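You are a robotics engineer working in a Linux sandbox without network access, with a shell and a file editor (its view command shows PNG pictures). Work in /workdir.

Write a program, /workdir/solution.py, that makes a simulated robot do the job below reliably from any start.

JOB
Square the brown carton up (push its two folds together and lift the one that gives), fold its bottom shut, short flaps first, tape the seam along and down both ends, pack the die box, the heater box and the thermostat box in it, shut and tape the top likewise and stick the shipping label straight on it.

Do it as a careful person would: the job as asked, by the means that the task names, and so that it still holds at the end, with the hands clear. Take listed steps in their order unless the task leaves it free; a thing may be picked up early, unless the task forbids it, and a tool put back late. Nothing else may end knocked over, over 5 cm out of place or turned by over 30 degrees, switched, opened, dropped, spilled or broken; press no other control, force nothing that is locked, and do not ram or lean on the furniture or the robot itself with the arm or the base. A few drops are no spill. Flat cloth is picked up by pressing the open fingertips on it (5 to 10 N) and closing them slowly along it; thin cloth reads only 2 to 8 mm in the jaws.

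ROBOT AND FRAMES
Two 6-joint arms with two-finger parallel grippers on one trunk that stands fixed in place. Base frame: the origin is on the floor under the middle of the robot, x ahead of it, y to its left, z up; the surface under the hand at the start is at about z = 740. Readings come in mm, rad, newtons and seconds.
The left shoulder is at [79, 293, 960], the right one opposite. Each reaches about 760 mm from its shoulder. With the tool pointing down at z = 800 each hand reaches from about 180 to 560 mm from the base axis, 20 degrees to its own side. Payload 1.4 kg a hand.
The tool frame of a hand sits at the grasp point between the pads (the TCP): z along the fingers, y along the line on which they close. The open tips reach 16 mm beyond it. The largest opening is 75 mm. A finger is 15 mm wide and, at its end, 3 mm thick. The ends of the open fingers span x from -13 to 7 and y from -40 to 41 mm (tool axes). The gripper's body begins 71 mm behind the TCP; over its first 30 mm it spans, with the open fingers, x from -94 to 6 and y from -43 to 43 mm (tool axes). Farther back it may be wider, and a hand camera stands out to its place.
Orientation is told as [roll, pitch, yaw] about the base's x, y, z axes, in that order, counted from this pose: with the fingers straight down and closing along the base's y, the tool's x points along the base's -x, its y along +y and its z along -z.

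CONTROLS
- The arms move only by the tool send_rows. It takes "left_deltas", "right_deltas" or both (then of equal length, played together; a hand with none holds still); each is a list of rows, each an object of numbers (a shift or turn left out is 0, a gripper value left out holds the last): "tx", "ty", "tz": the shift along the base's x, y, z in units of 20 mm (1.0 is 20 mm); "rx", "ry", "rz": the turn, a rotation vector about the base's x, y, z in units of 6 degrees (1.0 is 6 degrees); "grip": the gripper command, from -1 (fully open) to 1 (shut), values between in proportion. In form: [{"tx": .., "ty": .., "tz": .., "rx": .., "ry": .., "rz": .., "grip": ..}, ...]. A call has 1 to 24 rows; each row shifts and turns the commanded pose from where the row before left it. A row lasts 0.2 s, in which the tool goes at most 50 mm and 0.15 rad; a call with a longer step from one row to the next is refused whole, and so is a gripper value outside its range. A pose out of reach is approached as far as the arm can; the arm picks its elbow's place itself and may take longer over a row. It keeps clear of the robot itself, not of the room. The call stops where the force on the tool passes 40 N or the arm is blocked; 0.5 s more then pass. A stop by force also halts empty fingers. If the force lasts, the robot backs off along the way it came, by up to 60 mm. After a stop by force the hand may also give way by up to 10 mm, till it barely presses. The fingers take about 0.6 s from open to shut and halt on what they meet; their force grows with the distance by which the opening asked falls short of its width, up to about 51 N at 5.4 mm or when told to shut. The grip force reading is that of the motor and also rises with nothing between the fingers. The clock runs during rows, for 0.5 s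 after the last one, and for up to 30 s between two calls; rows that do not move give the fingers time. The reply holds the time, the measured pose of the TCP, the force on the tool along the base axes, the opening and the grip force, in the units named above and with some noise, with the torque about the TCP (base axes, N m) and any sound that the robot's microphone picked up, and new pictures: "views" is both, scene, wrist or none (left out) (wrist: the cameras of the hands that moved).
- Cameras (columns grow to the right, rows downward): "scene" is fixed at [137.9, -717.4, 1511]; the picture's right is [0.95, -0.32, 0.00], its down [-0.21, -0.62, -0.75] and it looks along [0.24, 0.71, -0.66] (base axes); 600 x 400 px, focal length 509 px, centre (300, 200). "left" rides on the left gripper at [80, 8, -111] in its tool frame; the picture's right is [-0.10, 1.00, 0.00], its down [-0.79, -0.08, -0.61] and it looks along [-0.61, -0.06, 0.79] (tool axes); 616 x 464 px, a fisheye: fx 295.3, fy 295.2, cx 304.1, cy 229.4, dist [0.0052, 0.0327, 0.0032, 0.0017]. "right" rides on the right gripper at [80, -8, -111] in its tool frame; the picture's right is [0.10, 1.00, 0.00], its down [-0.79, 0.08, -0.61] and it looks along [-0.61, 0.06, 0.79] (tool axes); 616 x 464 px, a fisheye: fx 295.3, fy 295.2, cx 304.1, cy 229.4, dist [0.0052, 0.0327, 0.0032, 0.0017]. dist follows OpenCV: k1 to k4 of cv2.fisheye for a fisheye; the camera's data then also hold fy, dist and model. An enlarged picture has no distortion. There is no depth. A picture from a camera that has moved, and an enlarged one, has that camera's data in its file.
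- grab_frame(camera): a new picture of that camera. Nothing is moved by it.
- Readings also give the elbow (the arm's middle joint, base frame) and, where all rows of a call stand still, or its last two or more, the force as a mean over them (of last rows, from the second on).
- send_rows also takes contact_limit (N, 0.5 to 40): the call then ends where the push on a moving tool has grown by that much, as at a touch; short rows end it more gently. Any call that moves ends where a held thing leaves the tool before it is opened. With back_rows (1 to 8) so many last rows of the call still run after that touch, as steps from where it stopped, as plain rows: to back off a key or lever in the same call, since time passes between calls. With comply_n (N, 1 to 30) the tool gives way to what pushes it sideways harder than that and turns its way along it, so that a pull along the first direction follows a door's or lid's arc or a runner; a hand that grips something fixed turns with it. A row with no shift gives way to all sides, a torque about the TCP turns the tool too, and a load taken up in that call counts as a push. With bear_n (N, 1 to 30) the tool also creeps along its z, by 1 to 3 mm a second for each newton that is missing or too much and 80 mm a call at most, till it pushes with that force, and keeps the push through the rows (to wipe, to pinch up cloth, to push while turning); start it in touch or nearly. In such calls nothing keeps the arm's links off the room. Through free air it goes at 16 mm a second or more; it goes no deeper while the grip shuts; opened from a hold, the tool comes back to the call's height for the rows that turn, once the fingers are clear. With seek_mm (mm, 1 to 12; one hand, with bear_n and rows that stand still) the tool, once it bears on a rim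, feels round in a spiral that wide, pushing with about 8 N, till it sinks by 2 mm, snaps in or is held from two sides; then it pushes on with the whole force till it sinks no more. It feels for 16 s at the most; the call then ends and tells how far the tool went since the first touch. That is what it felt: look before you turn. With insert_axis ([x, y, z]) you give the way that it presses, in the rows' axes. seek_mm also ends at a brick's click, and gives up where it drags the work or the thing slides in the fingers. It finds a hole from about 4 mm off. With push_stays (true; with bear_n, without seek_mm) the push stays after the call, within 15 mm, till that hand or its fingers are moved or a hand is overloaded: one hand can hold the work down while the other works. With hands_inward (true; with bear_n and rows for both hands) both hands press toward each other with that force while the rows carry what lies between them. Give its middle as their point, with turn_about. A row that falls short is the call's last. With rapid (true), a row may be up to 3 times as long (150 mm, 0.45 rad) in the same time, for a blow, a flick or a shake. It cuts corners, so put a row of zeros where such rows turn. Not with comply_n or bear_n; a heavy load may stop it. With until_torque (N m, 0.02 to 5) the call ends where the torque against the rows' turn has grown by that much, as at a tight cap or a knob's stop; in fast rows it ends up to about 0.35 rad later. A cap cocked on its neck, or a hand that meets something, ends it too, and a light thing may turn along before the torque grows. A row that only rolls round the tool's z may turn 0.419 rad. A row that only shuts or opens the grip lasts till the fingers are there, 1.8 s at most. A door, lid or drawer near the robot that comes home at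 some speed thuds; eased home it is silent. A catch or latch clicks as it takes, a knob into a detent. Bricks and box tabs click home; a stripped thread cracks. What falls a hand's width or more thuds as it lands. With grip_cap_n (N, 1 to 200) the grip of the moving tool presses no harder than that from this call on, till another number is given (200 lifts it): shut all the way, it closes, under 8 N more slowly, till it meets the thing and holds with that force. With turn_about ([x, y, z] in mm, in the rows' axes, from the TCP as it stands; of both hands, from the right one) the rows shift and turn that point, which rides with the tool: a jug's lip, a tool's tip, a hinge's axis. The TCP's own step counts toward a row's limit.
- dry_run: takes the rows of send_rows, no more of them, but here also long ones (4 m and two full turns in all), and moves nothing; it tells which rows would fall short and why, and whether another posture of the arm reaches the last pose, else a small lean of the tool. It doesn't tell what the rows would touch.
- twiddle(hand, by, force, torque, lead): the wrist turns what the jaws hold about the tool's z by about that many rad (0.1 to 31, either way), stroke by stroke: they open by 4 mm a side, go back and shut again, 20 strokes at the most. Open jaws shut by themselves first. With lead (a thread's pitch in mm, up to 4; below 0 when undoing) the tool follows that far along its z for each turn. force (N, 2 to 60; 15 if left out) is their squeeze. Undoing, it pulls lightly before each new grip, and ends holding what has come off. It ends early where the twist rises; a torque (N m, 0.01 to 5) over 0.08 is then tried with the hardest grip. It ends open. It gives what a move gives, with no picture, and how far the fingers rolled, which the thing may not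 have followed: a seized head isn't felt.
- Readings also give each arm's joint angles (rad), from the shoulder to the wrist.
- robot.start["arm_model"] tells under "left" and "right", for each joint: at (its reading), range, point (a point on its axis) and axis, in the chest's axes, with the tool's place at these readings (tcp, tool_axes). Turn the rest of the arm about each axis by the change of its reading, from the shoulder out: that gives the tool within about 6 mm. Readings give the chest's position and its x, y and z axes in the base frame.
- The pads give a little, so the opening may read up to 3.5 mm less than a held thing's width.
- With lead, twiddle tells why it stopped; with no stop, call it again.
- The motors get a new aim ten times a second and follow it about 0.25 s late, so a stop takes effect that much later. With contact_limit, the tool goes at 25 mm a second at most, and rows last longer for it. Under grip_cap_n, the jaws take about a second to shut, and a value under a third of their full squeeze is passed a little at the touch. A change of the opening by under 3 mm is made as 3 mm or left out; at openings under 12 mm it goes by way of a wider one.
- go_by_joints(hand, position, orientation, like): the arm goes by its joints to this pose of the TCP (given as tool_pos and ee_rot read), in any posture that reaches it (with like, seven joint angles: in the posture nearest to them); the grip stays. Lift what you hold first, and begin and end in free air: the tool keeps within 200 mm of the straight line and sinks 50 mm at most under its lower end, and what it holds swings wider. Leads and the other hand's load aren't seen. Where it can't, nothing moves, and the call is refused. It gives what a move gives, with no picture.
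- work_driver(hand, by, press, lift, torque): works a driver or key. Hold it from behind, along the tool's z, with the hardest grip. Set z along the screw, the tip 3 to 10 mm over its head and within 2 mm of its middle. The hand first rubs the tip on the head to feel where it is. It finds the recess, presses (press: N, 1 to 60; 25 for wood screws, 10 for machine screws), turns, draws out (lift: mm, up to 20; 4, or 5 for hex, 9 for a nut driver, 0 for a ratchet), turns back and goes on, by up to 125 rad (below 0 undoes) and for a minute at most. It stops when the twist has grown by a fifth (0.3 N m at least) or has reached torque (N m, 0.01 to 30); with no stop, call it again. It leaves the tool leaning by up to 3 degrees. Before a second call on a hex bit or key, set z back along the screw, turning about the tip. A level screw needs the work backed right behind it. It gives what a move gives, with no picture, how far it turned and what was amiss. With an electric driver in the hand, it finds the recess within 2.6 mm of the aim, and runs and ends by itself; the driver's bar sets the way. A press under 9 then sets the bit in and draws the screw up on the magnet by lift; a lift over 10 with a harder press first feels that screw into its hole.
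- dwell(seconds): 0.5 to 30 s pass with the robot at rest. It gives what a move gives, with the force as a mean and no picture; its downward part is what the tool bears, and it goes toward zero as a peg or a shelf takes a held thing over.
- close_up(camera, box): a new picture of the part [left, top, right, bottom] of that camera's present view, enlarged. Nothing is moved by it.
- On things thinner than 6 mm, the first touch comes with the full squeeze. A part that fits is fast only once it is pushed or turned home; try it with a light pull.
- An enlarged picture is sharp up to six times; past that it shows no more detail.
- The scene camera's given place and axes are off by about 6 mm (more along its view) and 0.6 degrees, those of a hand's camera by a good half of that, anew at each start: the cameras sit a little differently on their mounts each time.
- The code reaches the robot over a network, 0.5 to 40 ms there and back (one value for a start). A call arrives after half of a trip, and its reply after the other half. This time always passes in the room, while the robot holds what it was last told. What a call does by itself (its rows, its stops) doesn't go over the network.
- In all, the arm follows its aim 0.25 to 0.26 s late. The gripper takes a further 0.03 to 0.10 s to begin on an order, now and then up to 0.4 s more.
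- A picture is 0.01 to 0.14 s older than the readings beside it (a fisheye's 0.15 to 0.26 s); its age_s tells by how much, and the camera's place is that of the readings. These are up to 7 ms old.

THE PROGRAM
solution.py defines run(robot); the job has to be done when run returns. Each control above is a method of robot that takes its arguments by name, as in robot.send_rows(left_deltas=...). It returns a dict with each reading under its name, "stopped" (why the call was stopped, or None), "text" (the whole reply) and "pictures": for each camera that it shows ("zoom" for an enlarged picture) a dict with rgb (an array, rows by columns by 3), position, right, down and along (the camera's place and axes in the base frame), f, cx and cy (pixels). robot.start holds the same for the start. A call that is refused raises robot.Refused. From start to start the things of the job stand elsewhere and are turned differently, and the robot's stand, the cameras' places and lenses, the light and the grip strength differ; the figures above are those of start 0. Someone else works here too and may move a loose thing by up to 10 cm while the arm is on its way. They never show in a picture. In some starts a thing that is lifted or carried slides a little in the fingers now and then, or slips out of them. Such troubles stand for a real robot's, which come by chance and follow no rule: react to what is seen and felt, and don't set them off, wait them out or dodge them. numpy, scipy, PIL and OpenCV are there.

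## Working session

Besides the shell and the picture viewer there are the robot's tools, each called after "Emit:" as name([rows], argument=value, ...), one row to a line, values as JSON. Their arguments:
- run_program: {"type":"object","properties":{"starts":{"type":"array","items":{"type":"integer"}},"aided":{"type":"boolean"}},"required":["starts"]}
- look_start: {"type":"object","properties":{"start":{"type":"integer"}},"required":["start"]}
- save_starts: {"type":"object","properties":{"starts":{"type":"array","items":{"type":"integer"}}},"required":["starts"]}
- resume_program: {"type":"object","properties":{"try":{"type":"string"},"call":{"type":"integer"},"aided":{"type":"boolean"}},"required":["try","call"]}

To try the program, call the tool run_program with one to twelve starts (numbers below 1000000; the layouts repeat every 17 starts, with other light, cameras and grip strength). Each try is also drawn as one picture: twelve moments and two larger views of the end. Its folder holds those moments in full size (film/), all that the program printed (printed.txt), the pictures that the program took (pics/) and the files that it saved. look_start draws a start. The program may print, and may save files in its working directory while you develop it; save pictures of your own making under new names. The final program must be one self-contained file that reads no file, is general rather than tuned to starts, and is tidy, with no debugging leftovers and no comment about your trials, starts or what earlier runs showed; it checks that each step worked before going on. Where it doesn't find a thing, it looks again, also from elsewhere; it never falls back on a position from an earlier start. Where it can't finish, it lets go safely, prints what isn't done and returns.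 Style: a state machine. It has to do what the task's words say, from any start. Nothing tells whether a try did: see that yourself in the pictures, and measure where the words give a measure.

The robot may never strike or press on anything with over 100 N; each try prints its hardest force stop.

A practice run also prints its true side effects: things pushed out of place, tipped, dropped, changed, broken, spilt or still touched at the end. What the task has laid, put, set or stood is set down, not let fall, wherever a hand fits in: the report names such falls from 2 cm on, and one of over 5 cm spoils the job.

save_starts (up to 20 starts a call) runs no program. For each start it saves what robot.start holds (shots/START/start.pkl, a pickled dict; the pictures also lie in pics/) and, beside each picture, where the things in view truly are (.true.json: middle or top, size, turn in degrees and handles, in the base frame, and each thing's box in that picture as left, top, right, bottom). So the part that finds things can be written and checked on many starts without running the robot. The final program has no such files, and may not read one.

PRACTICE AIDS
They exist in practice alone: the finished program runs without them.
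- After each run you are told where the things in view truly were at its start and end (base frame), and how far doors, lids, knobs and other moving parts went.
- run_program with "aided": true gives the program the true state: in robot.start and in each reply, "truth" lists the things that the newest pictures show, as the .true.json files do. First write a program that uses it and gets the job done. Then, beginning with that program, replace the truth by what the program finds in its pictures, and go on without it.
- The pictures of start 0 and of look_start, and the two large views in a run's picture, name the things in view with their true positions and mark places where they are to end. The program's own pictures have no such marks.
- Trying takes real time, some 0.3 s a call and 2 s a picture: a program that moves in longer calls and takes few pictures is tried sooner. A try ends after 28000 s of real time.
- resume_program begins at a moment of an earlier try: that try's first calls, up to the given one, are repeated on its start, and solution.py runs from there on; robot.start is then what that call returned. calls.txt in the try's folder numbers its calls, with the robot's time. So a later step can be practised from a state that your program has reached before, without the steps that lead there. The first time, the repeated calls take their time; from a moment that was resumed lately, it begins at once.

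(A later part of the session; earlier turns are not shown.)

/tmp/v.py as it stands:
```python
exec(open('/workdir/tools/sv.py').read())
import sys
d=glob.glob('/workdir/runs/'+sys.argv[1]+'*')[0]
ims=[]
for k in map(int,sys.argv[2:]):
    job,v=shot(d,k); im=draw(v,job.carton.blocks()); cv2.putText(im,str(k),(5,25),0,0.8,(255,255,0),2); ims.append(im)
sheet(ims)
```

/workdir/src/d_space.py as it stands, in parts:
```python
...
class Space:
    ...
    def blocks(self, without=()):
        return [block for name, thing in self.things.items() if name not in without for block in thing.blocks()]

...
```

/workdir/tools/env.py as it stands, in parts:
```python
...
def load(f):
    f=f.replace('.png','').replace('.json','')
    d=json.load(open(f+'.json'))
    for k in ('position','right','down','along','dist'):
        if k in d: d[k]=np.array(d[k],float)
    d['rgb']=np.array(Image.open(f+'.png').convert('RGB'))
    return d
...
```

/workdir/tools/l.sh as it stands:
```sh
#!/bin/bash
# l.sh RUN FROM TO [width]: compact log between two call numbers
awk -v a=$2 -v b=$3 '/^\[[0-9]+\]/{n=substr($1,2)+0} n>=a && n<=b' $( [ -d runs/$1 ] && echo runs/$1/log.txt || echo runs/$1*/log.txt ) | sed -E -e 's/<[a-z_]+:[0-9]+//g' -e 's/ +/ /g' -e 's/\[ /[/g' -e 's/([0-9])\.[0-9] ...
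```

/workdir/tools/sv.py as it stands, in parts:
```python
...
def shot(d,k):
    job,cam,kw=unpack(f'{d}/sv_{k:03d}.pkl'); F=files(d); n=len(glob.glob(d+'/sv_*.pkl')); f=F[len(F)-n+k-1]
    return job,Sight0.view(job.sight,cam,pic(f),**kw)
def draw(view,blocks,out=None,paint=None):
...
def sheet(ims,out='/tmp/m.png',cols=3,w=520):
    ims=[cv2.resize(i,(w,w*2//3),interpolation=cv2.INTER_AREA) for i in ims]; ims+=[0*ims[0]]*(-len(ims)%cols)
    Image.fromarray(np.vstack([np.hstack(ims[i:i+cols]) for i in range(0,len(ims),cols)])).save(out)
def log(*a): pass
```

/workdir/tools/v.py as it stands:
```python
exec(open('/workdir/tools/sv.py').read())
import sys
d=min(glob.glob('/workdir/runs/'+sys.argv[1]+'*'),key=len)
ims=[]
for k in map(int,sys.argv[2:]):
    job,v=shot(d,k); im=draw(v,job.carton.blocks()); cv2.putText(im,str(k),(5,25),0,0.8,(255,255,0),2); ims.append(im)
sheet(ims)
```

```bash
cd /workdir; tools/l.sh 085_start15 370 545 210 | grep -v "^ *$" | cut -c1-210 | head -150; cat runs/085_start15/printed.txt
```

```text
[370] t605 grasp:1424 | l [245 107 832] e[-1 -2 1] r0 F[1 -1 0] g0
[371] t607 grasp:1424 | l [249 105 829] e[2 -3 0] r1 F[2 -2 0] g66
[372] pic#84 left C[320,-31,792]y43t90 fb=90 kb=90 lb=90 lw=89 rb=90
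 RECHECK die box x=[241 128 -68] err=[1 0 1] m1 s1 n72
[374] t608 grasp:1426 | l [250 109 805] e[1 0 -1] r0 F[1 0 -1] g66
[375] t610 grasp:1427 | l [251 108 778] e[2 -1 2] r1 F[1 0 1] g66
[376] t613 grasp:1428 | l [250 109 760] e[1 -1 0] r0 F[1 0 5] g51
[377] t614 take:1442 | l [252 106 801] e[3 -2 0] r0 F[-1 0 -5] g51
[378] t620 put:1484 | l [419 364 788] e[-1 3 0] r1 F[-3 -1 -4] g51
[379] t621 put:1485 | l [422 362 797] e[1 0 1] r1 F[-1 -2 -1] g51
[380] t622 lower:1468 | l [418 360 782] e[-2 -1 -1] r1 F[-1 -1 -2] g51
[381] t623 lower:1468 | l [419 361 776] e[0 0 1] r0 F[1 -1 0] g51
[382] t625 let_go:1478 | l [420 361 757] e[0 0 0] r0 F[0 0 1] g66
[383] t626 leave:1493 | l [419 361 844] e[-1 0 -1] r1 F[0 0 -2] g66
=== pack call 383 t626
[384] pic#85 scene C[320,-31,792]y43t90 fb=90 rb=90
 LOCATE carton x=[371 -83 -137 92 0 0 0 0] err=?
[385] t629 make_way:710 | l [479 268 977] e[-2 -1 0] r1 F[-1 1 -1] g66
[386] pic#86 scene C[320,-31,792]y43t90 fb=90 rb=90
[387] t631 peek:1121 | l [407 337 915] e[0 -1 2 ] r1 F[1 0 0] g66
[388] pic#87 left C[320,-31,792]y43t90 fb=90 rb=90
 LOCATE die box x=[416 340 89] err=[-4 1 0]
[389] t634 grasp:1424 | l [421 337 831] e[4 0 0] r1 F[0 1 2] g66
[390] t636 grasp:1424 | l [412 338 828] e[-4 0 -3] r1 F[1 0 0] g75
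[391] pic#88 left C[320,-31,792]y43t90 fb=90 rb=90
 RECHECK die box x=[417 340 90] err=[-3 2 1] m1 s1 n62
[393] t638 grasp:1426 | l [419 345 808] e[1 0 0] r0 F[-3 0 1] g75
[394] t639 grasp:1427 | l [421 348 794] e[3 -4 15] r1 F[-6 -3 15] g74
[395] t643 grasp:1428 | l [426 355 776] e[8 -1 12] r2 F[-2 -2 11] g52
[396] t644 take:1442 | l [417 351 815] e[0 0 -1] r1 F[0 0 -5] g52
[397] TEXT ['stopped in row 6 (left hand): the held thing left the tool; the commanded pose is now the measured one']
[397] t646 pack:1989 | l [552 277 967] e[0 0 0] r0 F[-1 1 -1] g40
TROUBLE the left hand was stopped: stopped in row 6 (left hand): the held thing left the tool; the commanded pose is now the measured one ['pack:1989', 'approach:679', 'travel:664', 'move:2156', 'move:366', 'se
=== pack call 397 t646
[398] t648 let_go:1478 | l [552 279 967] e[0 1 0] r0 F[-2 1 0] g75
[399] t650 back_off:1509 | l [506 255 1056] e[0 1 3] r0 F[0 2 -2] g75 | r [354 -508 1284] e[-2 0 8] r2 F[0 1 -1] g0
 REALIGN {'left'}
[401] pic#89 scene C[320,-31,792]y43t90 rb=90
 LOCATE carton x=[372 -83 -137 92 0 0 0 0] err=?
[402] pic#90 scene C[320,-31,792]y43t90 rb=90
[403] pic#91 scene C[320,-31,792]y43t90 rb=90
[404] t656 peek:1121 | l [407 341 918] e[2 2 4] r1 F[0 0 1] g75
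[405] pic#92 left C[320,-31,792]y43t90 fb=90 rb=90
 LOCATE die box x=[492 344 55] err=[0 1 3]
[406] t659 grasp:1424 | l [490 343 845] e[-1 -1 3] r0 F[-5 -1 -1] g64
[407] pic#93 left C[320,-31,792]y43t90 fb=90 rb=90
 RECHECK die box x=[492 346 55] err=[0 2 2] m1 s1 n57
[409] t660 grasp:1426 | l [496 346 815] e[3 0 -2] r1 F[2 0 0] g64
[410] t662 grasp:1426 | l [490 346 816] e[-2 0 -1] r1 F[2 1 -1] g64
[411] t662 grasp:1426 | l [492 346 816] e[0 0 -1] r0 F[1 1 -1] g64
[412] t664 grasp:1427 | l [492 346 789] e[0 0 0] r0 F[1 -1 1] g64
[413] t668 grasp:1428 | l [492 346 772] e[0 0 0] r0 F[-1 0 4] g40
[414] t669 take:1442 | l [488 344 803] e[-3 -1 -9] r1 F[0 1 -5] g40
[415] t671 put:1484 | l [497 342 801] e[-2 2 0] r0 F[4 1 -3] g40
[417] t673 put:1485 | l [501 341 810] e[0 1 2] r0 F[1 0 -2] g40
[418] t674 lower:1468 | l [502 339 798] e[1 0 2] r1 F[0 0 -2] g40
[419] t675 lower:1468 | l [501 339 789] e[1 0 2] r0 F[0 0 0] g40
[420] t677 let_go:1478 | l [503 338 772] e[2 -2 2] r1 F[1 0 0] g64
[421] t678 leave:1493 | l [502 338 860] e[1 -1 2 ] r1 F[0 0 -2] g64
=== pack call 421 t678
[422] pic#94 scene C[320,-31,792]y43t90 fb=90 rb=90
 LOCATE carton x=[371 -83 -137 92 0 0 0 0] err=?
[423] pic#95 scene C[320,-31,792]y43t90 fb=90 rb=90
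[424] pic#96 scene C[320,-31,792]y43t90 fb=90 rb=90
[425] t682 peek:1121 | l [449 334 913] e[1 -1 2] r0 F[3 0 0] g64
[426] pic#97 left C[320,-31,792]y43t90 fb=90 rb=90
 LOCATE die box x=[503 338 88] err=[1 0 0]
[427] t686 grasp:1424 | l [502 336 845] e[0 0 2] r0 F[-4 1 0] g64
[428] pic#98 left C[320,-31,792]y43t90 fb=90 rb=90
 RECHECK die box x=[501 341 88] err=[0 2 0] m1 s1 n57
[430] t688 grasp:1426 | l [506 346 821] e[4 0 0] r1 F[-1 1 -1] g64
[431] t689 grasp:1426 | l [500 346 820] e[-1 0 0 ] r0 F[2 0 -1] g64
[432] t690 grasp:1427 | l [503 353 793] e[1 0 1] r1 F[1 0 0] g64
[433] t694 grasp:1428 | l [500 358 776] e[-1 0 0] r1 F[0 -2 6] g40
[434] t695 take:1442 | l [499 353 808] e[-2 0 -8] r1 F[0 0 -4] g40
[435] t701 pack:1989 | l [391 -45 961] e[-5 1 -3] r1 F[0 2 -3] g40
[436] pic#99 left C[320,-31,792]y43t90 fb=90 kb=90 lw=89 rb=90
[437] pic#100 scene C[320,-31,792]y43t90 fb=90 kb=90 lw=89 rb=90
 RECHECK carton x=[372 -82 -137 91 0 0 0 0] err=[1 0 0] m0 s0 n221
[439] t703 pack:1992 | l [391 -47 979] e[0 -1 -1] r0 F[-1 2 -4] g40
[441] t707 pack:1993 | l [432 -68 848] e[0 0 0] r0 F[-3 4 -3] g40
[442] t708 lower:1468 | l [433 -69 833] e[1 -2 2] r1 F[0 0 -2] g40
[443] t709 lower:1468 | l [433 -69 820] e[1 -1 0] r0 F[0 -1 -2] g40
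[444] t710 lower:1468 | l [433 -69 812] e[1 -1 1] r1 F[0 0 0] g40
[445] t712 let_go:1478 | l [442 -72 799] e[4 -4 2] r1 F[1 1 1] g47
[446] t714 pack:1998 | l [395 -48 981] e[4 -2 1] r1 F[-1 1 -1] g47
=== pack call 446 t714
[447] pic#101 scene C[320,-32,792]y43t90 fb=90 kb=90 lw=89 rb=90
 LOCATE carton x=[372 -83 -137 92 0 0 0 0] err=[1 0 0]
[448] pic#102 scene C[320,-32,792]y43t90 fb=90 kb=90 lw=89 rb=90
 LOCATE heater box x=[306 338 -74] err=[-3 0 0]
[449] t718 grasp:1424 | l [307 338 829] e[0 2 2 ] r0 F[1 0 2] g47
[450] t720 grasp:1424 | l [308 336 827] e[1 0 0] r1 F[0 1 1] g69
[451] pic#103 left C[320,-32,792]y43t90 fb=90 rb=90
 RECHECK heater box x=[306 338 -75] err=[-3 0 0] m1 s1 n62
[453] t722 grasp:1426 | l [307 342 803] e[1 0 -1] r1 F[2 -1 -1] g69
[454] t722 grasp:1426 | l [305 342 807] e[0 0 2] r0 F[1 -1 -1] g69
[455] t723 grasp:1426 | l [304 342 804] e[-1 0 0] r0 F[-1 -1 0] g69
[456] t725 grasp:1427 | l [301 350 775] e[-2 0 0] r1 F[-1 -1 4] g68
[457] t731 grasp:1428 | l [301 354 757] e[-1 0 -2] r0 F[0 0 1] g0
[458] t733 grasp:1430 | l [300 354 757] e[-1 0 -2] r0 F[-1 0 2] g69
TROUBLE the heater box isn't in the fingers ['pack:1979', 'take:1441', 'grasp:1431']
=== pack call 458 t733
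[459] t735 back_off:1509 | l [308 329 855] e[1 0 1] r1 F[-1 1 -2] g69 | r [343 -502 1296] e[1 -1 0 ] r0 F[0 1 -3] g0
[460] pic#104 scene C[320,-32,792]y43t90 fb=90 rb=90
 LOCATE carton x=[372 -83 -137 92 0 0 0 0] err=?
[461] pic#105 scene C[320,-32,792]y43t90 fb=90 rb=90
 LOCATE heater box x=[371 342 -78] err=[-3 1 0]
[462] t737 grasp:1424 | l [372 342 826] e[0 1 0] r0 F[-4 0 0] g69
[463] pic#106 left C[320,-32,792]y43t90 fb=90 rb=90
 RECHECK heater box x=[373 345 -77] err=[-1 3 0] m1 s1 n62
[465] t739 grasp:1426 | l [371 349 803] e[-1 0 -1] r0 F[-2 0 0] g69
[466] t740 grasp:1427 | l [373 354 789] e[3 -2 14] r0 F[-5 -2 14] g68
[467] t744 grasp:1428 | l [382 360 772] e[12 0 12] r3 F[-2 -2 12] g46
[468] t746 take:1442 | l [374 354 813] e[3 0 1] r0 F[-1 0 -4] g46
[469] TEXT ['stopped in row 7 (left hand): the held thing left the tool; the commanded pose is now the measured one']
[469] t749 pack:1989 | l [514 233 1000] e[0 0 0] r0 F[0 0 0] g16
TROUBLE the left hand was stopped: stopped in row 7 (left hand): the held thing left the tool; the commanded pose is now the measured one ['pack:1989', 'approach:679', 'travel:664', 'move:2156', 'move:366', 'se
=== pack call 469 t749
[470] t751 let_go:1478 | l [514 233 1000] e[0 0 0 ] r0 F[1 0 1] g69
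[471] t753 back_off:1509 | l [481 222 1059] e[0 0 -2] r0 F[0 0 -2] g69 | r [337 -497 1306] e[0 0 4] r1 F[-1 2 -4] g0
 REALIGN {'left'}
[473] pic#107 scene C[320,-32,792]y43t90 fb=90 rb=90
 LOCATE carton x=[372 -83 -137 92 0 0 0 0] err=?
[474] t755 make_way:710 | r [380 -527 1204] e[-1 -3 -5] r1 F[0 -1 2] g0
[475] pic#108 scene C[320,-32,792]y43t90 fb=90 rb=90
[476] t759 peek:1121 | l [364 343 926] e[4 0 2] r1 F[2 0 0] g69
[477] pic#109 left C[320,-32,792]y43t90 fb=90 rb=90
 LOCATE heater box x=[425 330 -129] err=[-2 0 2]
[478] t761 grasp:1424 | l [425 332 828] e[-1 0 0] r0 F[-4 -2 0] g69
[479] pic#110 left C[320,-32,792]y43t90 fb=90 rb=90
 RECHECK heater box x=[424 328 -129] err=[-3 0 1] m0 s1 n29
[481] t763 grasp:1426 | l [423 324 801] e[1 0 -2] r0 F[-1 0 0] g69
[482] t764 grasp:1426 | l [420 325 802] e[-1 0 -1] r1 F[0 1 -2] g69
[483] t765 grasp:1426 | l [420 325 803] e[-1 0 -1] r0 F[-1 1 -1] g69
[484] t766 grasp:1427 | l [419 319 777] e[2 0 1] r1 F[0 0 1] g69
[485] t770 grasp:1428 | l [416 314 760] e[2 -1 0] r1 F[0 2 5] g45
[486] t772 take:1442 | l [418 317 800] e[1 -2 0] r0 F[0 0 -4] g45
[488] t780 pack:1989 | l [395 -52 951] e[-2 0 1] r0 F[0 0 -1] g46
[489] pic#111 left C[320,-32,792]y43t90 fb=90 kb=90 lw=89 rb=90
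[490] pic#112 scene C[320,-32,792]y43t90 fb=90 kb=90 lw=89 rb=90
 RECHECK carton x=[372 -83 -137 91 0 0 0 0] err=[1 0 0] m0 s0 n209
[491] t781 pack:1992 | l [391 -52 966] e[-1 0 1] r0 F[-1 4 -2] g46
[493] t784 pack:1993 | l [395 -32 834] e[0 0 0] r0 F[1 -2 0] g45
[494] t786 lower:1468 | l [395 -33 814] e[1 -1 -2] r1 F[1 0 0] g45
[495] t787 lower:1468 | l [395 -33 804] e[1 -1 -1] r1 F[1 -1 0] g46
[496] t788 lower:1468 | l [395 -33 794] e[0 -1 -2] r1 F[0 0 0] g46
[497] t790 let_go:1478 | l [398 -31 777] e[0 -1 -3] r1 F[0 2 2] g54
[498] t792 pack:1998 | l [392 -50 954] e[0 1 -10] r1 F[1 0 -2] g54
=== pack call 498 t792
pack: the left hand was stopped: stopped in row 6 (left hand): the held thing left the tool; the commanded pose is now the measured one
pack: the heater box isn't in the fingers
pack: the left hand was stopped: stopped in row 7 (left hand): the held thing left the tool; the commanded pose is now the measured one
fold long flap: the flap doesn't give
fold long flap: the flap doesn't give
fold long flap: the flap doesn't give
Not done: shut the top, tape the top, stick the label on straight, put the tape gun back
calls 683 t 1112
```

View /workdir/runs/085_start15/film.png

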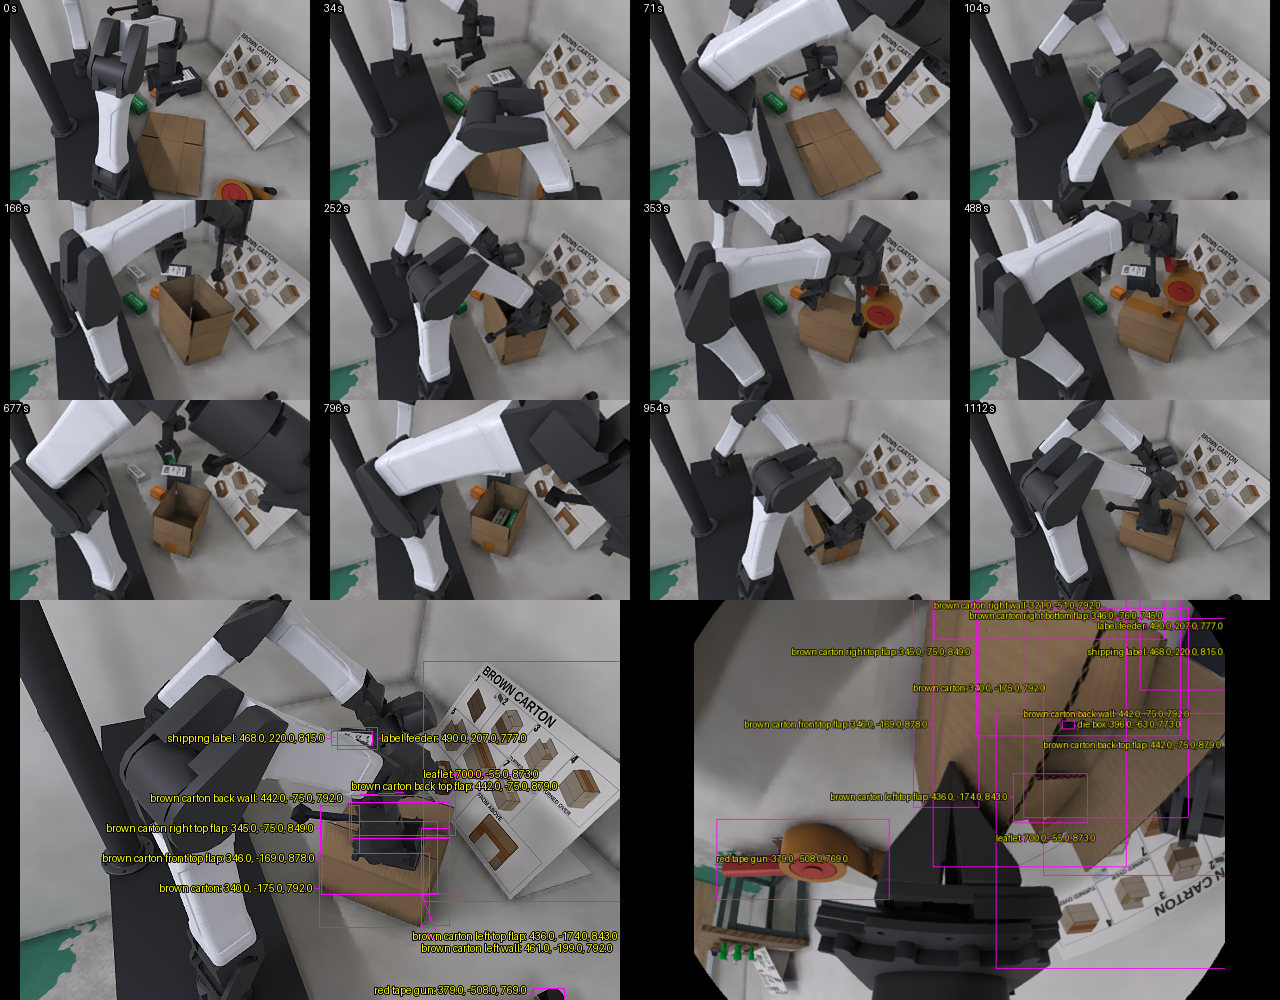

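```bash
cd /workdir; python tools/v.py 085_start15 87 88 106 99; tools/l.sh 085_start15 499 683 170 | grep -E "===|TROUBLE|pic#|fold:|crease|lower|let_go" | cut -c1-170 | head -70; python - <<'E'
import json
for t in json.load(open('/workdir/shots/15/pics/000_scene.true.json')) if True else []:
    print(t) if isinstance(t,dict) and 'carton' not in t['name'] else None
E
```

```text
[499] pic#113 scene C[315,-26,792]y42t90 fb=90 kb=90 lw=89 rb=90
[501] pic#114 scene C[315,-26,792]y42t90
[503] pic#115 left C[315,-26,792]y42t90 fb=90 kb=90 rb=90
[506] pic#116 left C[315,-26,792]y42t90 fb=90 kb=90 lb=90 rb=90
[516] t821 lower:1468 | l [339 160 781] e[0 0 0] r0 F[0 1 0] g45
[517] t822 lower:1468 | l [339 160 773] e[-1 0 2] r0 F[1 -1 4] g45
[518] t824 let_go:1478 | l [340 165 753] e[-3 1 -1] r0 F[0 1 2] g70
=== pack call 519 t825
[520] pic#117 scene C[315,-26,792]y42t90 fb=90 kb=90 lb=90 rb=90
[521] pic#118 scene C[315,-26,792]y42t90 fb=90 kb=90 lb=90 rb=90
[524] pic#119 left C[315,-26,792]y42t90 fb=90 kb=90 lb=90 rb=90
[533] pic#120 left C[315,-26,792]y42t90 fb=90 kb=90 lb=90 lw=89
[534] pic#121 scene C[315,-26,792]y42t90 fb=90 kb=90 lb=90 lw=89
[538] t858 lower:1468 | l [316 -120 817] e[0 0 0 ] r0 F[0 0 0] g45
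[539] t859 lower:1468 | l [317 -121 807] e[0 0 0] r0 F[0 1 0] g45
[540] t860 lower:1468 | l [317 -121 797] e[0 0 0] r0 F[2 0 0] g45
[541] t861 let_go:1478 | l [315 -124 779] e[0 0 -2] r0 F[1 0 2] g53
=== pack call 542 t864
=== fold_short_flap call 542 t864
[543] pic#122 scene C[315,-26,792]y42t90 fb=90 kb=90 lb=90 lw=89
[546] pic#123 left C[315,-26,792]y42t90 fb=90 lb=90 lw=89 rb=90
[547] pic#124 right C[315,-26,792]y42t90 fb=90 lb=90 lw=89 rb=90
[558] pic#125 scene C[317,-120,792]y88t90 rb=90
[559] t892 fold:1398 | l [395 7 928] e[0 0 -1 ] r0 F[-2 3 -1] g0 | r [381 -249 932] e[-6 -1 3] r1 F[-1 -1 1] g0
[560] pic#126 left C[317,-120,792]y88t90 fb=90 lb=90 lw=89 rb=90
[561] pic#127 right C[317,-120,792]y88t90 fb=90 lb=90 lw=89 rb=90
[563] t895 fold:1401 | r [385 -240 822] e[-1 1 -1 ] r0 F[-3 1 0] g0
[564] t896 fold:1401 | l [394 4 896] e[0 0 0] r0 F[1 0 2] g0
[564] t896 fold:1401 | l [394 4 896] e[0 0 0] r0 F[1 0 2] g0 | r [385 -240 822] e[-1 1 0] r0 F[-2 0 1] g0
[565] t898 fold:1404 | l [392 -59 883] e[0 0 1 ] r1 F[-3 5 2] g0 | r [389 -224 822] e[1 1 0] r1 F[2 -3 0] g0
[566] t900 fold:1406 | l [392 -72 827] e[0 -2 0] r1 F[1 0 4] g0 | r [389 -225 822] e[2 0 -1 ] r1 F[4 0 -1] g0
[567] t902 fold:1408 | l [390 -52 890] e[-2 1 -4] r1 F[0 0 -3] g0 | r [387 -245 830] e[0 1 0] r1 F[-1 1 -1] g0
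[568] t904 fold:1409 | l [392 -42 926] e[-1 0 -3] r1 F[-1 -1 -1] g0 | r [390 -246 931] e[3 1 1] r1 F[0 1 -1] g0
=== fold_short_flap call 568 t904
[570] pic#128 scene C[317,-120,792]y88t90 fb=90 kb=90 lw=89 rb=90 rt=54
[571] t910 fold:1398 | l [396 6 930] e[1 0 0] r0 F[3 -3 1] g0 | r [380 -250 930] e[-6 -2 1] r1 F[0 -1 0] g0
[572] pic#129 left C[317,-120,792]y88t90 fb=90 lb=90 lw=89 rb=90 rt=54
[573] pic#130 right C[317,-120,792]y88t90 fb=90 lb=90 lw=89 rb=90 rt=54
[575] t912 fold:1401 | l [399 -1 824] e[3 -2 0] r1 F[-2 2 0] g0 | r [388 -244 896] e[0 0 0] r0 F[-1 0 0] g0
[576] t914 fold:1401 | l [396 2 823] e[0 0 0] r0 F[2 -1 0] g0
[576] t914 fold:1401 | l [396 2 823] e[0 0 0] r0 F[2 -1 0] g0 | r [388 -244 895] e[0 0 0] r0 F[-1 -1 0] g0
[577] t916 fold:1404 | l [391 -18 823] e[-3 -3 0 ] r1 F[-4 3 2] g0 | r [385 -184 878] e[-4 -2 -4] r1 F[-2 -3 4] g0
[578] t918 fold:1406 | l [392 -17 822] e[-2 -2 0] r0 F[-2 2 0] g0 | r [384 -174 822] e[-5 -3 -5] r2 F[0 -1 4] g0
[579] t920 fold:1408 | l [394 6 826] e[-1 0 -2] r0 F[2 -1 -1] g0 | r [388 -186 892] e[0 1 -1] r1 F[0 0 0] g0
[580] t921 fold:1409 | l [396 5 928] e[1 -1 0] r1 F[-1 0 -1] g0 | r [388 -195 928] e[0 2 0] r1 F[0 1 -2] g0
=== crease_short_flaps call 580 t921
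[581] pic#131 scene C[317,-120,792]y88t90 fb=90 lb=90 lt=59 lw=89 rb=90 rt=54
[582] t923 crease_short_flaps:1854 | l [388 -50 934] e[-4 0 4] r1 F[-2 2 -1] g0 | r [390 -194 930] e[2 0 1] r1 F[3 2 0] g0
[583] pic#132 left C[317,-120,792]y88t90 fb=90 kb=90 lb=90 lt=59 lw=89 rt=54
[584] pic#133 right C[317,-120,792]y88t90 fb=90 kb=90 lb=90 lt=59 lw=89 rt=54
[586] t925 crease_short_flaps:1856 | l [393 -49 899] e[0 0 0] r0 F[-2 2 -1] g0 | r [390 -193 899] e[1 0 0] r0 F[-2 2 0] g0
[587] t929 crease_short_flaps:1858 | l [399 -76 806] e[6 -11 12] r3 F[0 -2 6] g0 | r [381 -173 791] e[-8 4 -3] r1 F[-1 2 4] g0
[589] t956 crease_short_flaps:1860 | l [392 -70 855] e[0 0 -4] r0 F[1 1 -2] g0 | r [386 -175 855] e[-2 -4 -4] r2 F[0 0 -2] g0
[590] t958 crease_short_flaps:1861 | l [396 -51 931] e[3 -1 2] r1 F[1 0 -2] g0 | r [390 -192 930] e[2 0 1] r0 F[1 0 -1] g0
=== fold_long_flap call 590 t958
[592] pic#134 scene C[317,-120,792]y88t90 fb=90 kb=90 lb=90 lt=84 lw=89 rt=74
[594] pic#135 left C[317,-120,792]y88t90 fb=90 kb=90 lb=90 lt=84 lw=89 rt=74
[595] pic#136 right C[317,-120,792]y88t90 fb=90 kb=90 lb=90 lt=84 lw=89 rt=74
[605] pic#137 scene C[332,-173,792]y132t90 fb=90 kb=90 lb=90 lt=84 lw=89 rt=74
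[606] t982 fold:1398 | r [315 -196 943] e[0 -5 9] r5 F[2 0 1] g0
[607] t984 fold:1398 | l [454 -56 931] e[-2 0 -2 ] r1 F[-5 2 0] g0
[608] pic#138 left C[332,-173,792]y132t90 fb=90 kb=90 lb=90 lt=84 lw=89 rt=74
[609] pic#139 right C[332,-173,792]y132t90 fb=90 kb=90 lb=90 lt=84 lw=89 rt=74
[611] t987 fold:1401 | l [453 -58 826] e[0 0 -1] r1 F[0 0 1] g0 | r [318 -189 897] e[1 -4 -3] r1 F[-2 -1 -2] g0
[612] t988 fold:1401 | r [317 -186 899] e[0 0 0] r0 F[1 0 -2] g0
[612] t988 fold:1401 | l [453 -58 826] e[0 0 -1] r1 F[0 -1 1] g0 | r [317 -186 899] e[0 0 0] r0 F[1 0 -2] g0
[613] t990 fold:1404 | l [444 -66 823] e[2 2 -3] r1 F[6 3 -1] g0 | r [346 -168 868] e[-17 -26 -17] r7 F[-8 -8 7] g0
TROUBLE the flap doesn't give ['fold_long_flap:1868', 'fold:1405', 'expect:29']
=== fold_long_flap call 613 t990
[615] pic#140 scene C[342,-175,792]y135t90 fb=90 ft=2 kb=90 lt=84 lw=89 rt=74
```

View /tmp/m.png

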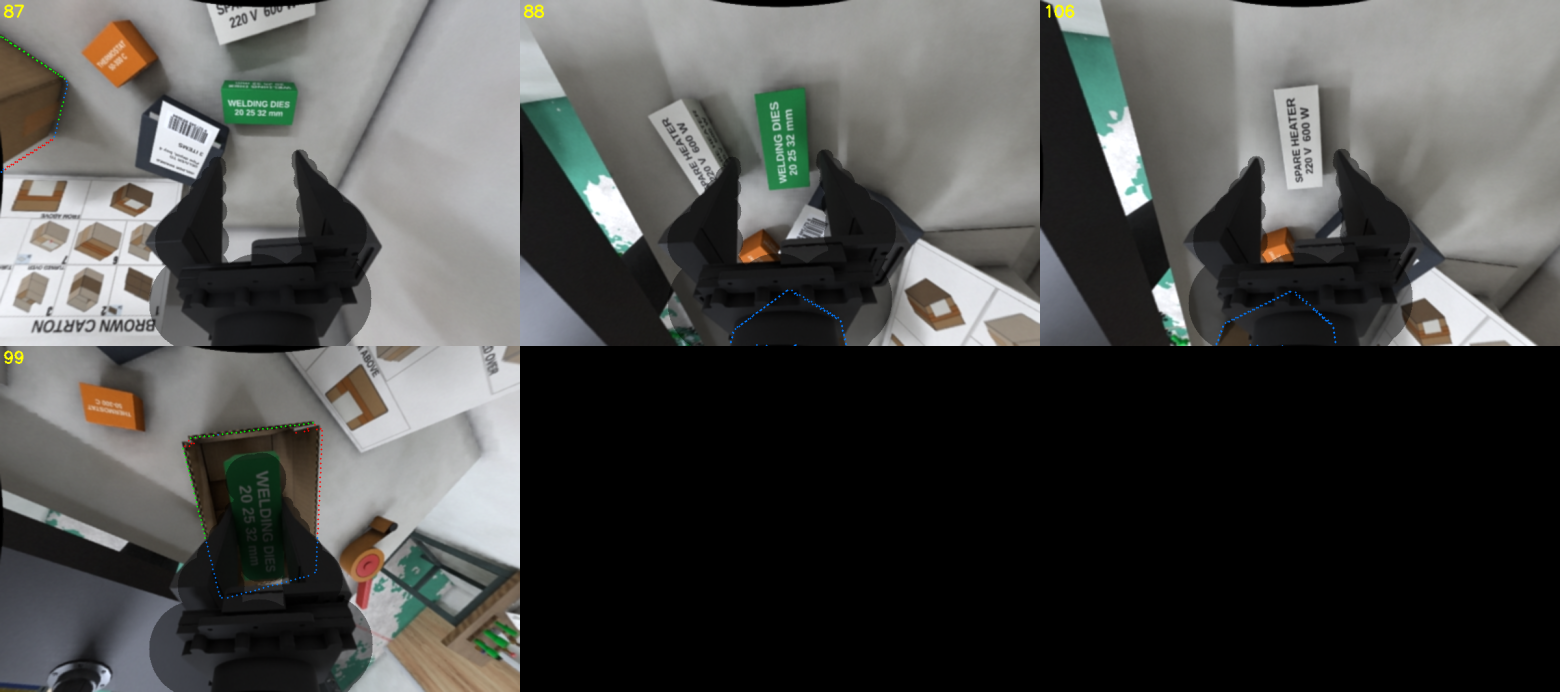

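```bash
cd /workdir; grep -l "held thing left" runs/0[78]*/log.txt; for f in $(grep -l "held thing left" runs/08[3-8]*/log.txt); do echo "## $f"; grep -B14 "TEXT.*held thing left" $f | grep -E "^\[" | grep -E "grasp|take|TEXT|tape_end|put|move_gun" | sed -E -e 's/ +/ /g' -e 's/([0-9])\.[0-9]+/\1/g' | cut -c1-150 | tail -7; done; ls runs/085_start15/pics | head -5;  python - <<'E'
exec(open('/workdir/tools/sv.py').read())
d='/workdir/runs/085_start15'
import re
ks=[int(m) for m in re.findall(r'pic#(\d+) scene',open(d+'/log.txt').read())]
print(ks)
E
```

```text
runs/072_start7/log.txt
runs/083_start12/log.txt
runs/083_start6/log.txt
runs/084_start5/log.txt
runs/085_start15/log.txt
## runs/083_start12/log.txt
[198] t354 grasp:1420<take:1437<tape_end:1877 | r [ 379 -591 814] e[0 2 4] r1 F[-1 4 0] g52
[200] t355 grasp:1422<take:1437<tape_end:1877 | r [ 386 -578 791] e[ 0 -0 1] r0 F[-0 -2 0] g52
[201] t356 grasp:1423<take:1437<tape_end:1877 | r [ 398 -571 769] e[ 0 -4 4 ] r1 F[-1 -1 3] g52
[202] t359 grasp:1424<take:1437<tape_end:1877 | r [ 405 -563 755] e[ 1 -2 3 ] r1 F[-2 -2 5] g22
[203] t360 take:1438<tape_end:1877 | r [ 394 -566 778] e[ -2 1 -14] r2 F[ 1 -2 -6] g22
[204] t362 tape_end:1889 | l [369 -83 991] e[-1 -2 2] r1 F[-0 1 -2] g70
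[206] TEXT ['heard: thud', 'stopped in row 4 (right hand): the held thing left the tool; the commanded pose is now the measured one']
## runs/083_start6/log.txt
[493] t802 grasp:1422<take:1437<pack:1972 | l [414 338 806] e[ 2 -0 1] r0 F[-1 0 -2] g69
[494] t802 grasp:1422<take:1437<pack:1972 | l [415 338 804] e[ 3 -0 -0] r1 F[ 3 -0 -1] g69
[494] t802 grasp:1422<take:1437<pack:1972 | l [415 338 804] e[ 3 -0 -0] r1 F[ 3 -0 -1] g69
[495] t804 grasp:1423<take:1437<pack:1972 | l [414 346 777] e[ 2 -0 2 ] r1 F[ 1 -1 1] g69
[496] t808 grasp:1424<take:1437<pack:1972 | l [414 351 760] e[2 0 0] r1 F[ 1 -1 4] g46
[497] t809 take:1438<pack:1972 | l [413 347 803] e[2 0 2] r1 F[-1 0 -3] g46
[498] TEXT ['stopped in row 7 (left hand): the held thing left the tool; the commanded pose is now the measured one']
## runs/084_start5/log.txt
[68] t117 grasp:1423<take:1440<move_box:1694<make_room | l [299 99 831] e[-0 0 0] r1 F[ 1 0 -0] g75
[71] t119 grasp:1425<take:1440<move_box:1694<make_room | l [299 96 806] e[ 0 -0 0 ] r0 F[-1 0 1] g75
[71] t119 grasp:1425<take:1440<move_box:1694<make_room | l [299 96 806] e[ 0 -0 0 ] r0 F[-1 0 1] g75
[72] t121 grasp:1426<take:1440<move_box:1694<make_room | l [299 96 776] e[ 0 -0 0] r0 F[ 0 -0 1] g75
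[73] t125 grasp:1427<take:1440<move_box:1694<make_room | l [299 96 759] e[-0 -0 -0] r0 F[-2 1 5] g51
[74] t126 take:1441<move_box:1694<make_room:1725 | l [298 97 801] e[-0 0 0] r0 F[ 0 -1 -4] g51
[75] TEXT ['stopped in row 7 (left hand): the held thing left the tool; the commanded pose is now the measured one']
## runs/085_start15/log.txt
[462] t737 grasp:1424<take:1441<pack:1979 | l [372 342 826] e[ 0 1 -0] r0 F[-4 -0 0] g69
[465] t739 grasp:1426<take:1441<pack:1979 | l [371 349 803] e[-1 -0 -1] r0 F[-2 -0 0] g69
[465] t739 grasp:1426<take:1441<pack:1979 | l [371 349 803] e[-1 -0 -1] r0 F[-2 -0 0] g69
[466] t740 grasp:1427<take:1441<pack:1979 | l [373 354 789] e[ 3 -2 14] r0 F[-5 -2 14] g68
[467] t744 grasp:1428<take:1441<pack:1979 | l [382 360 772] e[12 -0 12] r3 F[-2 -2 12] g46
[468] t746 take:1442<pack:1979 | l [374 354 813] e[3 0 1] r0 F[-1 -0 -4] g46
[469] TEXT ['stopped in row 7 (left hand): the held thing left the tool; the commanded pose is now the measured one']
000_left.json
000_left.png
000_right.json
000_right.png
000_scene.json
[1, 10, 11, 14, 15, 18, 21, 22, 25, 26, 29, 32, 35, 38, 41, 44, 47, 51, 53, 54, 57, 60, 64, 66, 67, 68, 71, 74, 75, 78, 79, 82, 83, 85, 86, 89, 90, 91, 94, 95, 96, 100, 101, 102, 104, 105, 107, 108, 112, 113, 114, 117, 118, 121, 122, 125, 128, 131, 134, 137, 140, 143, 146, 149, 152, 155]
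```

```bash
cd /workdir; cat tools/sv.py; python - <<'E'
exec(open('/workdir/tools/sv.py').read())
d='/workdir/runs/085_start15'
ims=[]
for k in (1,64,67,75,78,82,83,85):
    job,v=shot(d,k); im=draw(v,job.things['label feeder'].blocks()); cv2.putText(im,str(k),(5,25),0,0.8,(255,255,0),2); ims.append(im)
sheet(ims)
E
grep -E "pic#(64|67|75|78|82|83|85) " runs/085_start15/log.txt | cut -c1-30
```

```text
# exec this; then job,view=shot('runs/064_start7',k); draw(view,blocks,out)
import glob, json, os
from PIL import Image
exec(''.join(open(f).read() for f in sorted(glob.glob('/workdir/src/[a-y]_*.py')))+open('/workdir/src/dev.py').read())
ROBOT=None
def pic(f):
    d=json.load(open(f[:-4]+'.json')); d['rgb']=np.array(Image.open(f).convert('RGB')); return d
def unpack(f):
    r=Up(io.BytesIO(zlib.decompress(open(f,'rb').read()))).load(); r[0].sight.wide.grey=np.zeros((400,600)); return r
def files(d): return [f for f in sorted(glob.glob(d+'/pics/*.png')) if not os.path.basename(f).startswith('000')]
def shot(d,k):
    job,cam,kw=unpack(f'{d}/sv_{k:03d}.pkl'); F=files(d); n=len(glob.glob(d+'/sv_*.pkl')); f=F[len(F)-n+k-1]
    return job,Sight0.view(job.sight,cam,pic(f),**kw)
def draw(view,blocks,out=None,paint=None):
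    im=np.clip(view.rgb*170,0,255) if paint is None else np.dstack([np.clip(view.paint(paint),0,1)*255]*3)
    im=(im*(0.55+0.45*view.whole[...,None])).astype(np.uint8).copy()
    o=view.outline(blocks) if blocks else None
    if o is not None:
        a,b,sh,n,p=o; uv=view.project(np.vstack([k.corners() for k in blocks])); at=uv[a]+sh[:,None]*(uv[b]-uv[a])
        off,clear,sight=view.edges(at,n,p,5)
        for q,f,c,s in zip(at,off,clear,sight): cv2.circle(im,(round(q[0]),round(q[1])),1,(0,255,0) if c>0.3 and abs(f)<2.5 else (255,0,0) if s else (0,120,255),-1)
    if out: Image.fromarray(im).save(out)
    return im
def sheet(ims,out='/tmp/m.png',cols=3,w=520):
    ims=[cv2.resize(i,(w,w*2//3),interpolation=cv2.INTER_AREA) for i in ims]; ims+=[0*ims[0]]*(-len(ims)%cols)
    Image.fromarray(np.vstack([np.hstack(ims[i:i+cols]) for i in range(0,len(ims),cols)])).save(out)
def log(*a): pass
[277] pic#64 scene C[442,-80,8
[312] pic#67 scene C[441,-81,8
[337] pic#75 scene C[383,-131,
[349] pic#78 scene C[314,-127,
[367] pic#82 scene C[320,-31,7
[369] pic#83 scene C[320,-31,7
[384] pic#85 scene C[320,-31,7
```

View /tmp/m.png

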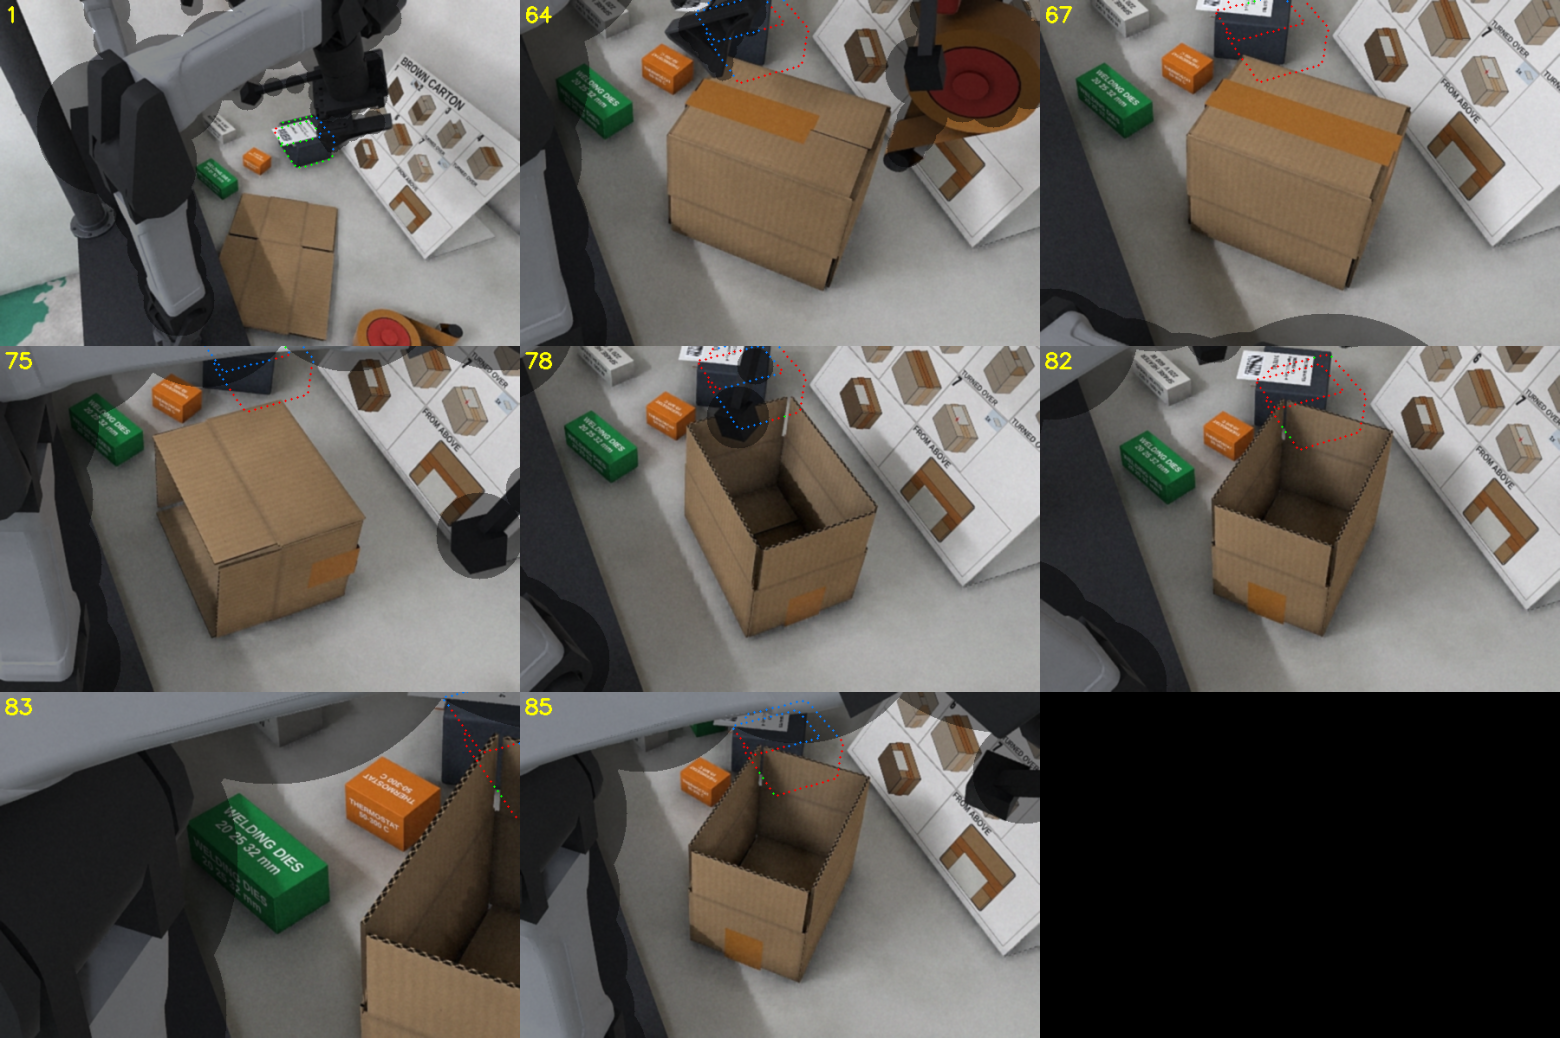

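```bash
cd /workdir; python - <<'E'
exec(open('/workdir/tools/sv.py').read())
d='/workdir/runs/085_start15'
ims=[]
for k in (14,15,18,21,22,25):
    job,v=shot(d,k); im=draw(v,job.things['label feeder'].blocks()); cv2.putText(im,str(k),(5,25),0,0.8,(255,255,0),2); ims.append(im)
sheet(ims,w=440)
print(job.flat_place, job.bench)
E
tools/l.sh 085_start15 32 84 150 | grep -vE "RECHECK" | cut -c1-150
```

```text
[ 380. -155.  -90.] [ 385. -125.]
[32] t44 leave:1493<ready_gun: | r [344 -565 836] e[3 0 0] r1 F[0 0 -2] g52
=== make_room call 32 t44
=== square_up call 32 t44
[33] t48 make_way:710<square_up | r [364 -588 1252] e[-4 2 9] r1 F[1 -1 -1] g52
[34] pic#14 scene C[337,-79,742]y-123t0
 LOCATE carton x=[301 -139 -122 2 0 0 0 0] err=[1 -1 0]
[35] pic#15 scene C[337,-79,742]y-123t0
 LOCATE carton x=[301 -139 -122 2 0 0 0 0] err=[1 -1 0]
[36] t53 clamp:1272 | l [402 21 812] e[1 1 2] r0 F[-3 2 0] g0 | r [193 -295 808] e[-7 3 -2 ] r2 F[-1 0 2] g0
[37] pic#16 left C[337,-79,742]y-123t0
[38] pic#17 right C[337,-79,742]y-123t0
[39] t54 clamp:1274 | l [395 15 765] e[-2 0 0] r1 F[1 0 2] g0 | r [203 -293 766] e[-1 0 0] r0 F[0 -1 1] g0
[40] t56 clamp:1276 | l [398 14 742] e[0 0 8] r0 F[0 1 9] g0 | r [203 -292 744] e[-1 0 10] r1 F[2 -5 18] g0
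[41] t58 clamp:1279 | l [399 15 743] e[0 0 0] r1 F[2 -1 3] g0 | r [206 -278 753] e[-13 -10 3] r4 F[-4 -6 1] g0
[42] t59 clamp:1280 | l [396 13 743] e[-1 -1 0] r1 F[4 7 3] g0 | r [215 -281 751] e[0 -6 0] r2 F[-2 -7 -1] g0
[43] t62 clamp:1287 | l [376 20 744] e[-13 4 -9] r3 F[5 5 -2] g0 | r [290 -307 759] e[14 0 -2] r3 F[-5 -7 0] g0
[44] t64 clamp:1287 | l [381 14 747] e[0 -1 -6] r1 F[3 6 -2] g0 | r [381 -320 761] e[0 6 0] r1 F[-3 -7 1] g0
[45] t65 clamp:1287 | l [380 14 744] e[0 -1 1] r1 F[2 9 3] g0 | r [382 -321 749] e[2 5 0] r1 F[-2 -8 1] g0
[46] t67 clamp:1289 | l [382 23 744] e[1 -3 -2] r1 F[2 -2 0] g0 | r [377 -334 753] e[-3 2 0] r1 F[-2 0 0] g0
[47] t68 clamp:1290 | l [380 32 810] e[0 -1 -2] r0 F[0 0 -1] g0 | r [385 -344 821] e[4 0 1] r1 F[0 1 -1] g0
[48] t71 make_way:710<shift_car | r [447 -441 1240] e[-2 1 6] r1 F[0 1 -1] g0
[49] pic#18 scene C[371,-84,742]y-89t0
 LOCATE carton x=[372 -154 -89 2 0 0 0 0] err=[0 0 0]
[50] t75 touch_folds:1765 | l [370 27 811] e[1 0 0] r1 F[0 -1 2] g0 | r [373 -339 807] e[-3 0 -3] r1 F[0 0 1] g0
[51] pic#19 left C[371,-84,742]y-89t0
[52] pic#20 right C[371,-84,742]y-89t0
[53] t76 touch_folds:1767 | l [368 29 763] e[0 0 1] r0 F[1 1 0] g0 | r [377 -338 763] e[0 0 1] r0 F[0 -1 1] g0
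[54] t78 touch_folds:1768 | l [367 30 742] e[-1 0 8] r1 F[-2 1 7] g0 | r [375 -338 740] e[-1 0 7] r0 F[0 -2 9] g0
[55] t79 touch_folds:1771 | l [368 31 741] e[0 1 0] r1 F[3 -3 4] g0
[57] t81 touch_folds:1773 | r [374 -337 749] e[-1 -1 0] r1 F[0 0 -2] g0
[58] t82 touch_folds:1773 | r [378 -336 749] e[2 0 0] r0 F[2 -2 -1] g0
[59] t83 touch_folds:1773 | r [373 -335 749] e[-2 1 0] r0 F[3 -1 -1] g0
[60] t86 touch_folds:1774 | r [381 -310 747] e[7 -11 -2] r2 F[2 -5 0] g0
[62] t88 touch_folds:1773 | r [376 -336 752] e[0 0 0] r0 F[-2 1 1] g0
[63] t89 touch_folds:1773 | r [378 -336 752] e[2 0 0] r0 F[1 1 1] g0
[64] t90 touch_folds:1773 | r [372 -335 750] e[-3 1 -1] r0 F[1 -1 0] g0
[65] t93 touch_folds:1774 | r [379 -310 749] e[4 -11 -2 ] r2 F[2 -4 0] g0
[66] t94 lift_fold:1797 | l [366 29 742] e[-1 0 0 ] r1 F[1 3 5] g0 | r [382 -308 749] e[2 1 0] r0 F[-3 -6 1] g0
[67] t95 lift_fold:1797 | l [365 28 743] e[-2 -1 1] r1 F[1 10 6] g0 | r [382 -304 751] e[2 5 1] r1 F[-1 -13 0] g0
[68] t96 lift_fold:1801 | l [365 29 743] e[-2 -1 1] r1 F[1 11 5] g0 | r [382 -303 764] e[3 6 0] r1 F[0 -13 -1] g0
[69] t97 lift_fold:1801 | l [365 29 743] e[-2 0 1] r1 F[1 10 3] g0 | r [382 -299 782] e[3 5 1] r1 F[2 -14 0] g0
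[70] t98 lift_fold:1801 | l [365 30 743] e[-2 0 1] r1 F[2 6 3] g0 | r [382 -291 807] e[3 6 3] r2 F[2 -10 1] g0
[71] t100 lift_fold:1805 | l [366 33 742] e[-1 3 0] r1 F[2 0 4] g0 | r [382 -292 807] e[2 4 3] r2 F[1 -3 -1] g0
[72] t101 lift_fold:1805 | l [367 34 741] e[0 4 0] r1 F[1 0 5] g0 | r [382 -286 830] e[3 -8 -4] r2 F[0 -6 -1] g0
[73] t103 lift_fold:1805 | l [367 34 741] e[0 4 0] r1 F[2 -2 4] g0 | r [380 -257 856] e[2 -6 -3] r1 F[4 -4 -1] g0
[74] t104 lift_fold:1805 | l [367 34 741] e[0 4 0] r1 F[2 -3 4] g0 | r [382 -221 875] e[4 -3 -1] r1 F[3 -4 1] g0
[75] t106 lift_fold:1805 | l [367 34 741] e[0 4 0] r1 F[2 -2 3] g0 | r [379 -182 885] e[3 0 1] r0 F[2 -3 1] g0
[76] t107 lift_fold:1805 | l [366 35 741] e[-1 4 0] r2 F[-2 1 12] g0 | r [379 -144 885] e[3 1 2] r1 F[2 -1 1] g0
[77] t110 overbend:1817 | r [382 -161 887] e[6 -3 19] r4 F[-2 0 10] g0
[78] t114 overbend:1818 | l [362 231 909] e[-1 0 -2] r1 F[0 -1 -1] g0
[79] t117 swing:1816 | r [379 -74 848] e[5 -25 32] r8 F[-2 -6 10] g0
[81] t142 swing:1816 | r [390 -194 887] e[13 0 19] r4 F[1 1 7] g0
[82] t143 overbend:1822 | r [378 -211 928] e[1 1 1] r1 F[0 1 -1] g0
=== square_up call 82 t143
[83] pic#21 scene C[379,-76,742]y-87t0 lw=83
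 LOCATE carton x=[381 -84 -86 83 0 0 0 0] err=[1 0 0]
=== stand_up call 83 t143
[84] pic#22 scene C[379,-76,742]y-87t0 lw=83
 LOCATE carton x=[381 -84 -86 83 0 0 0 0] err=[1 0 0]
```

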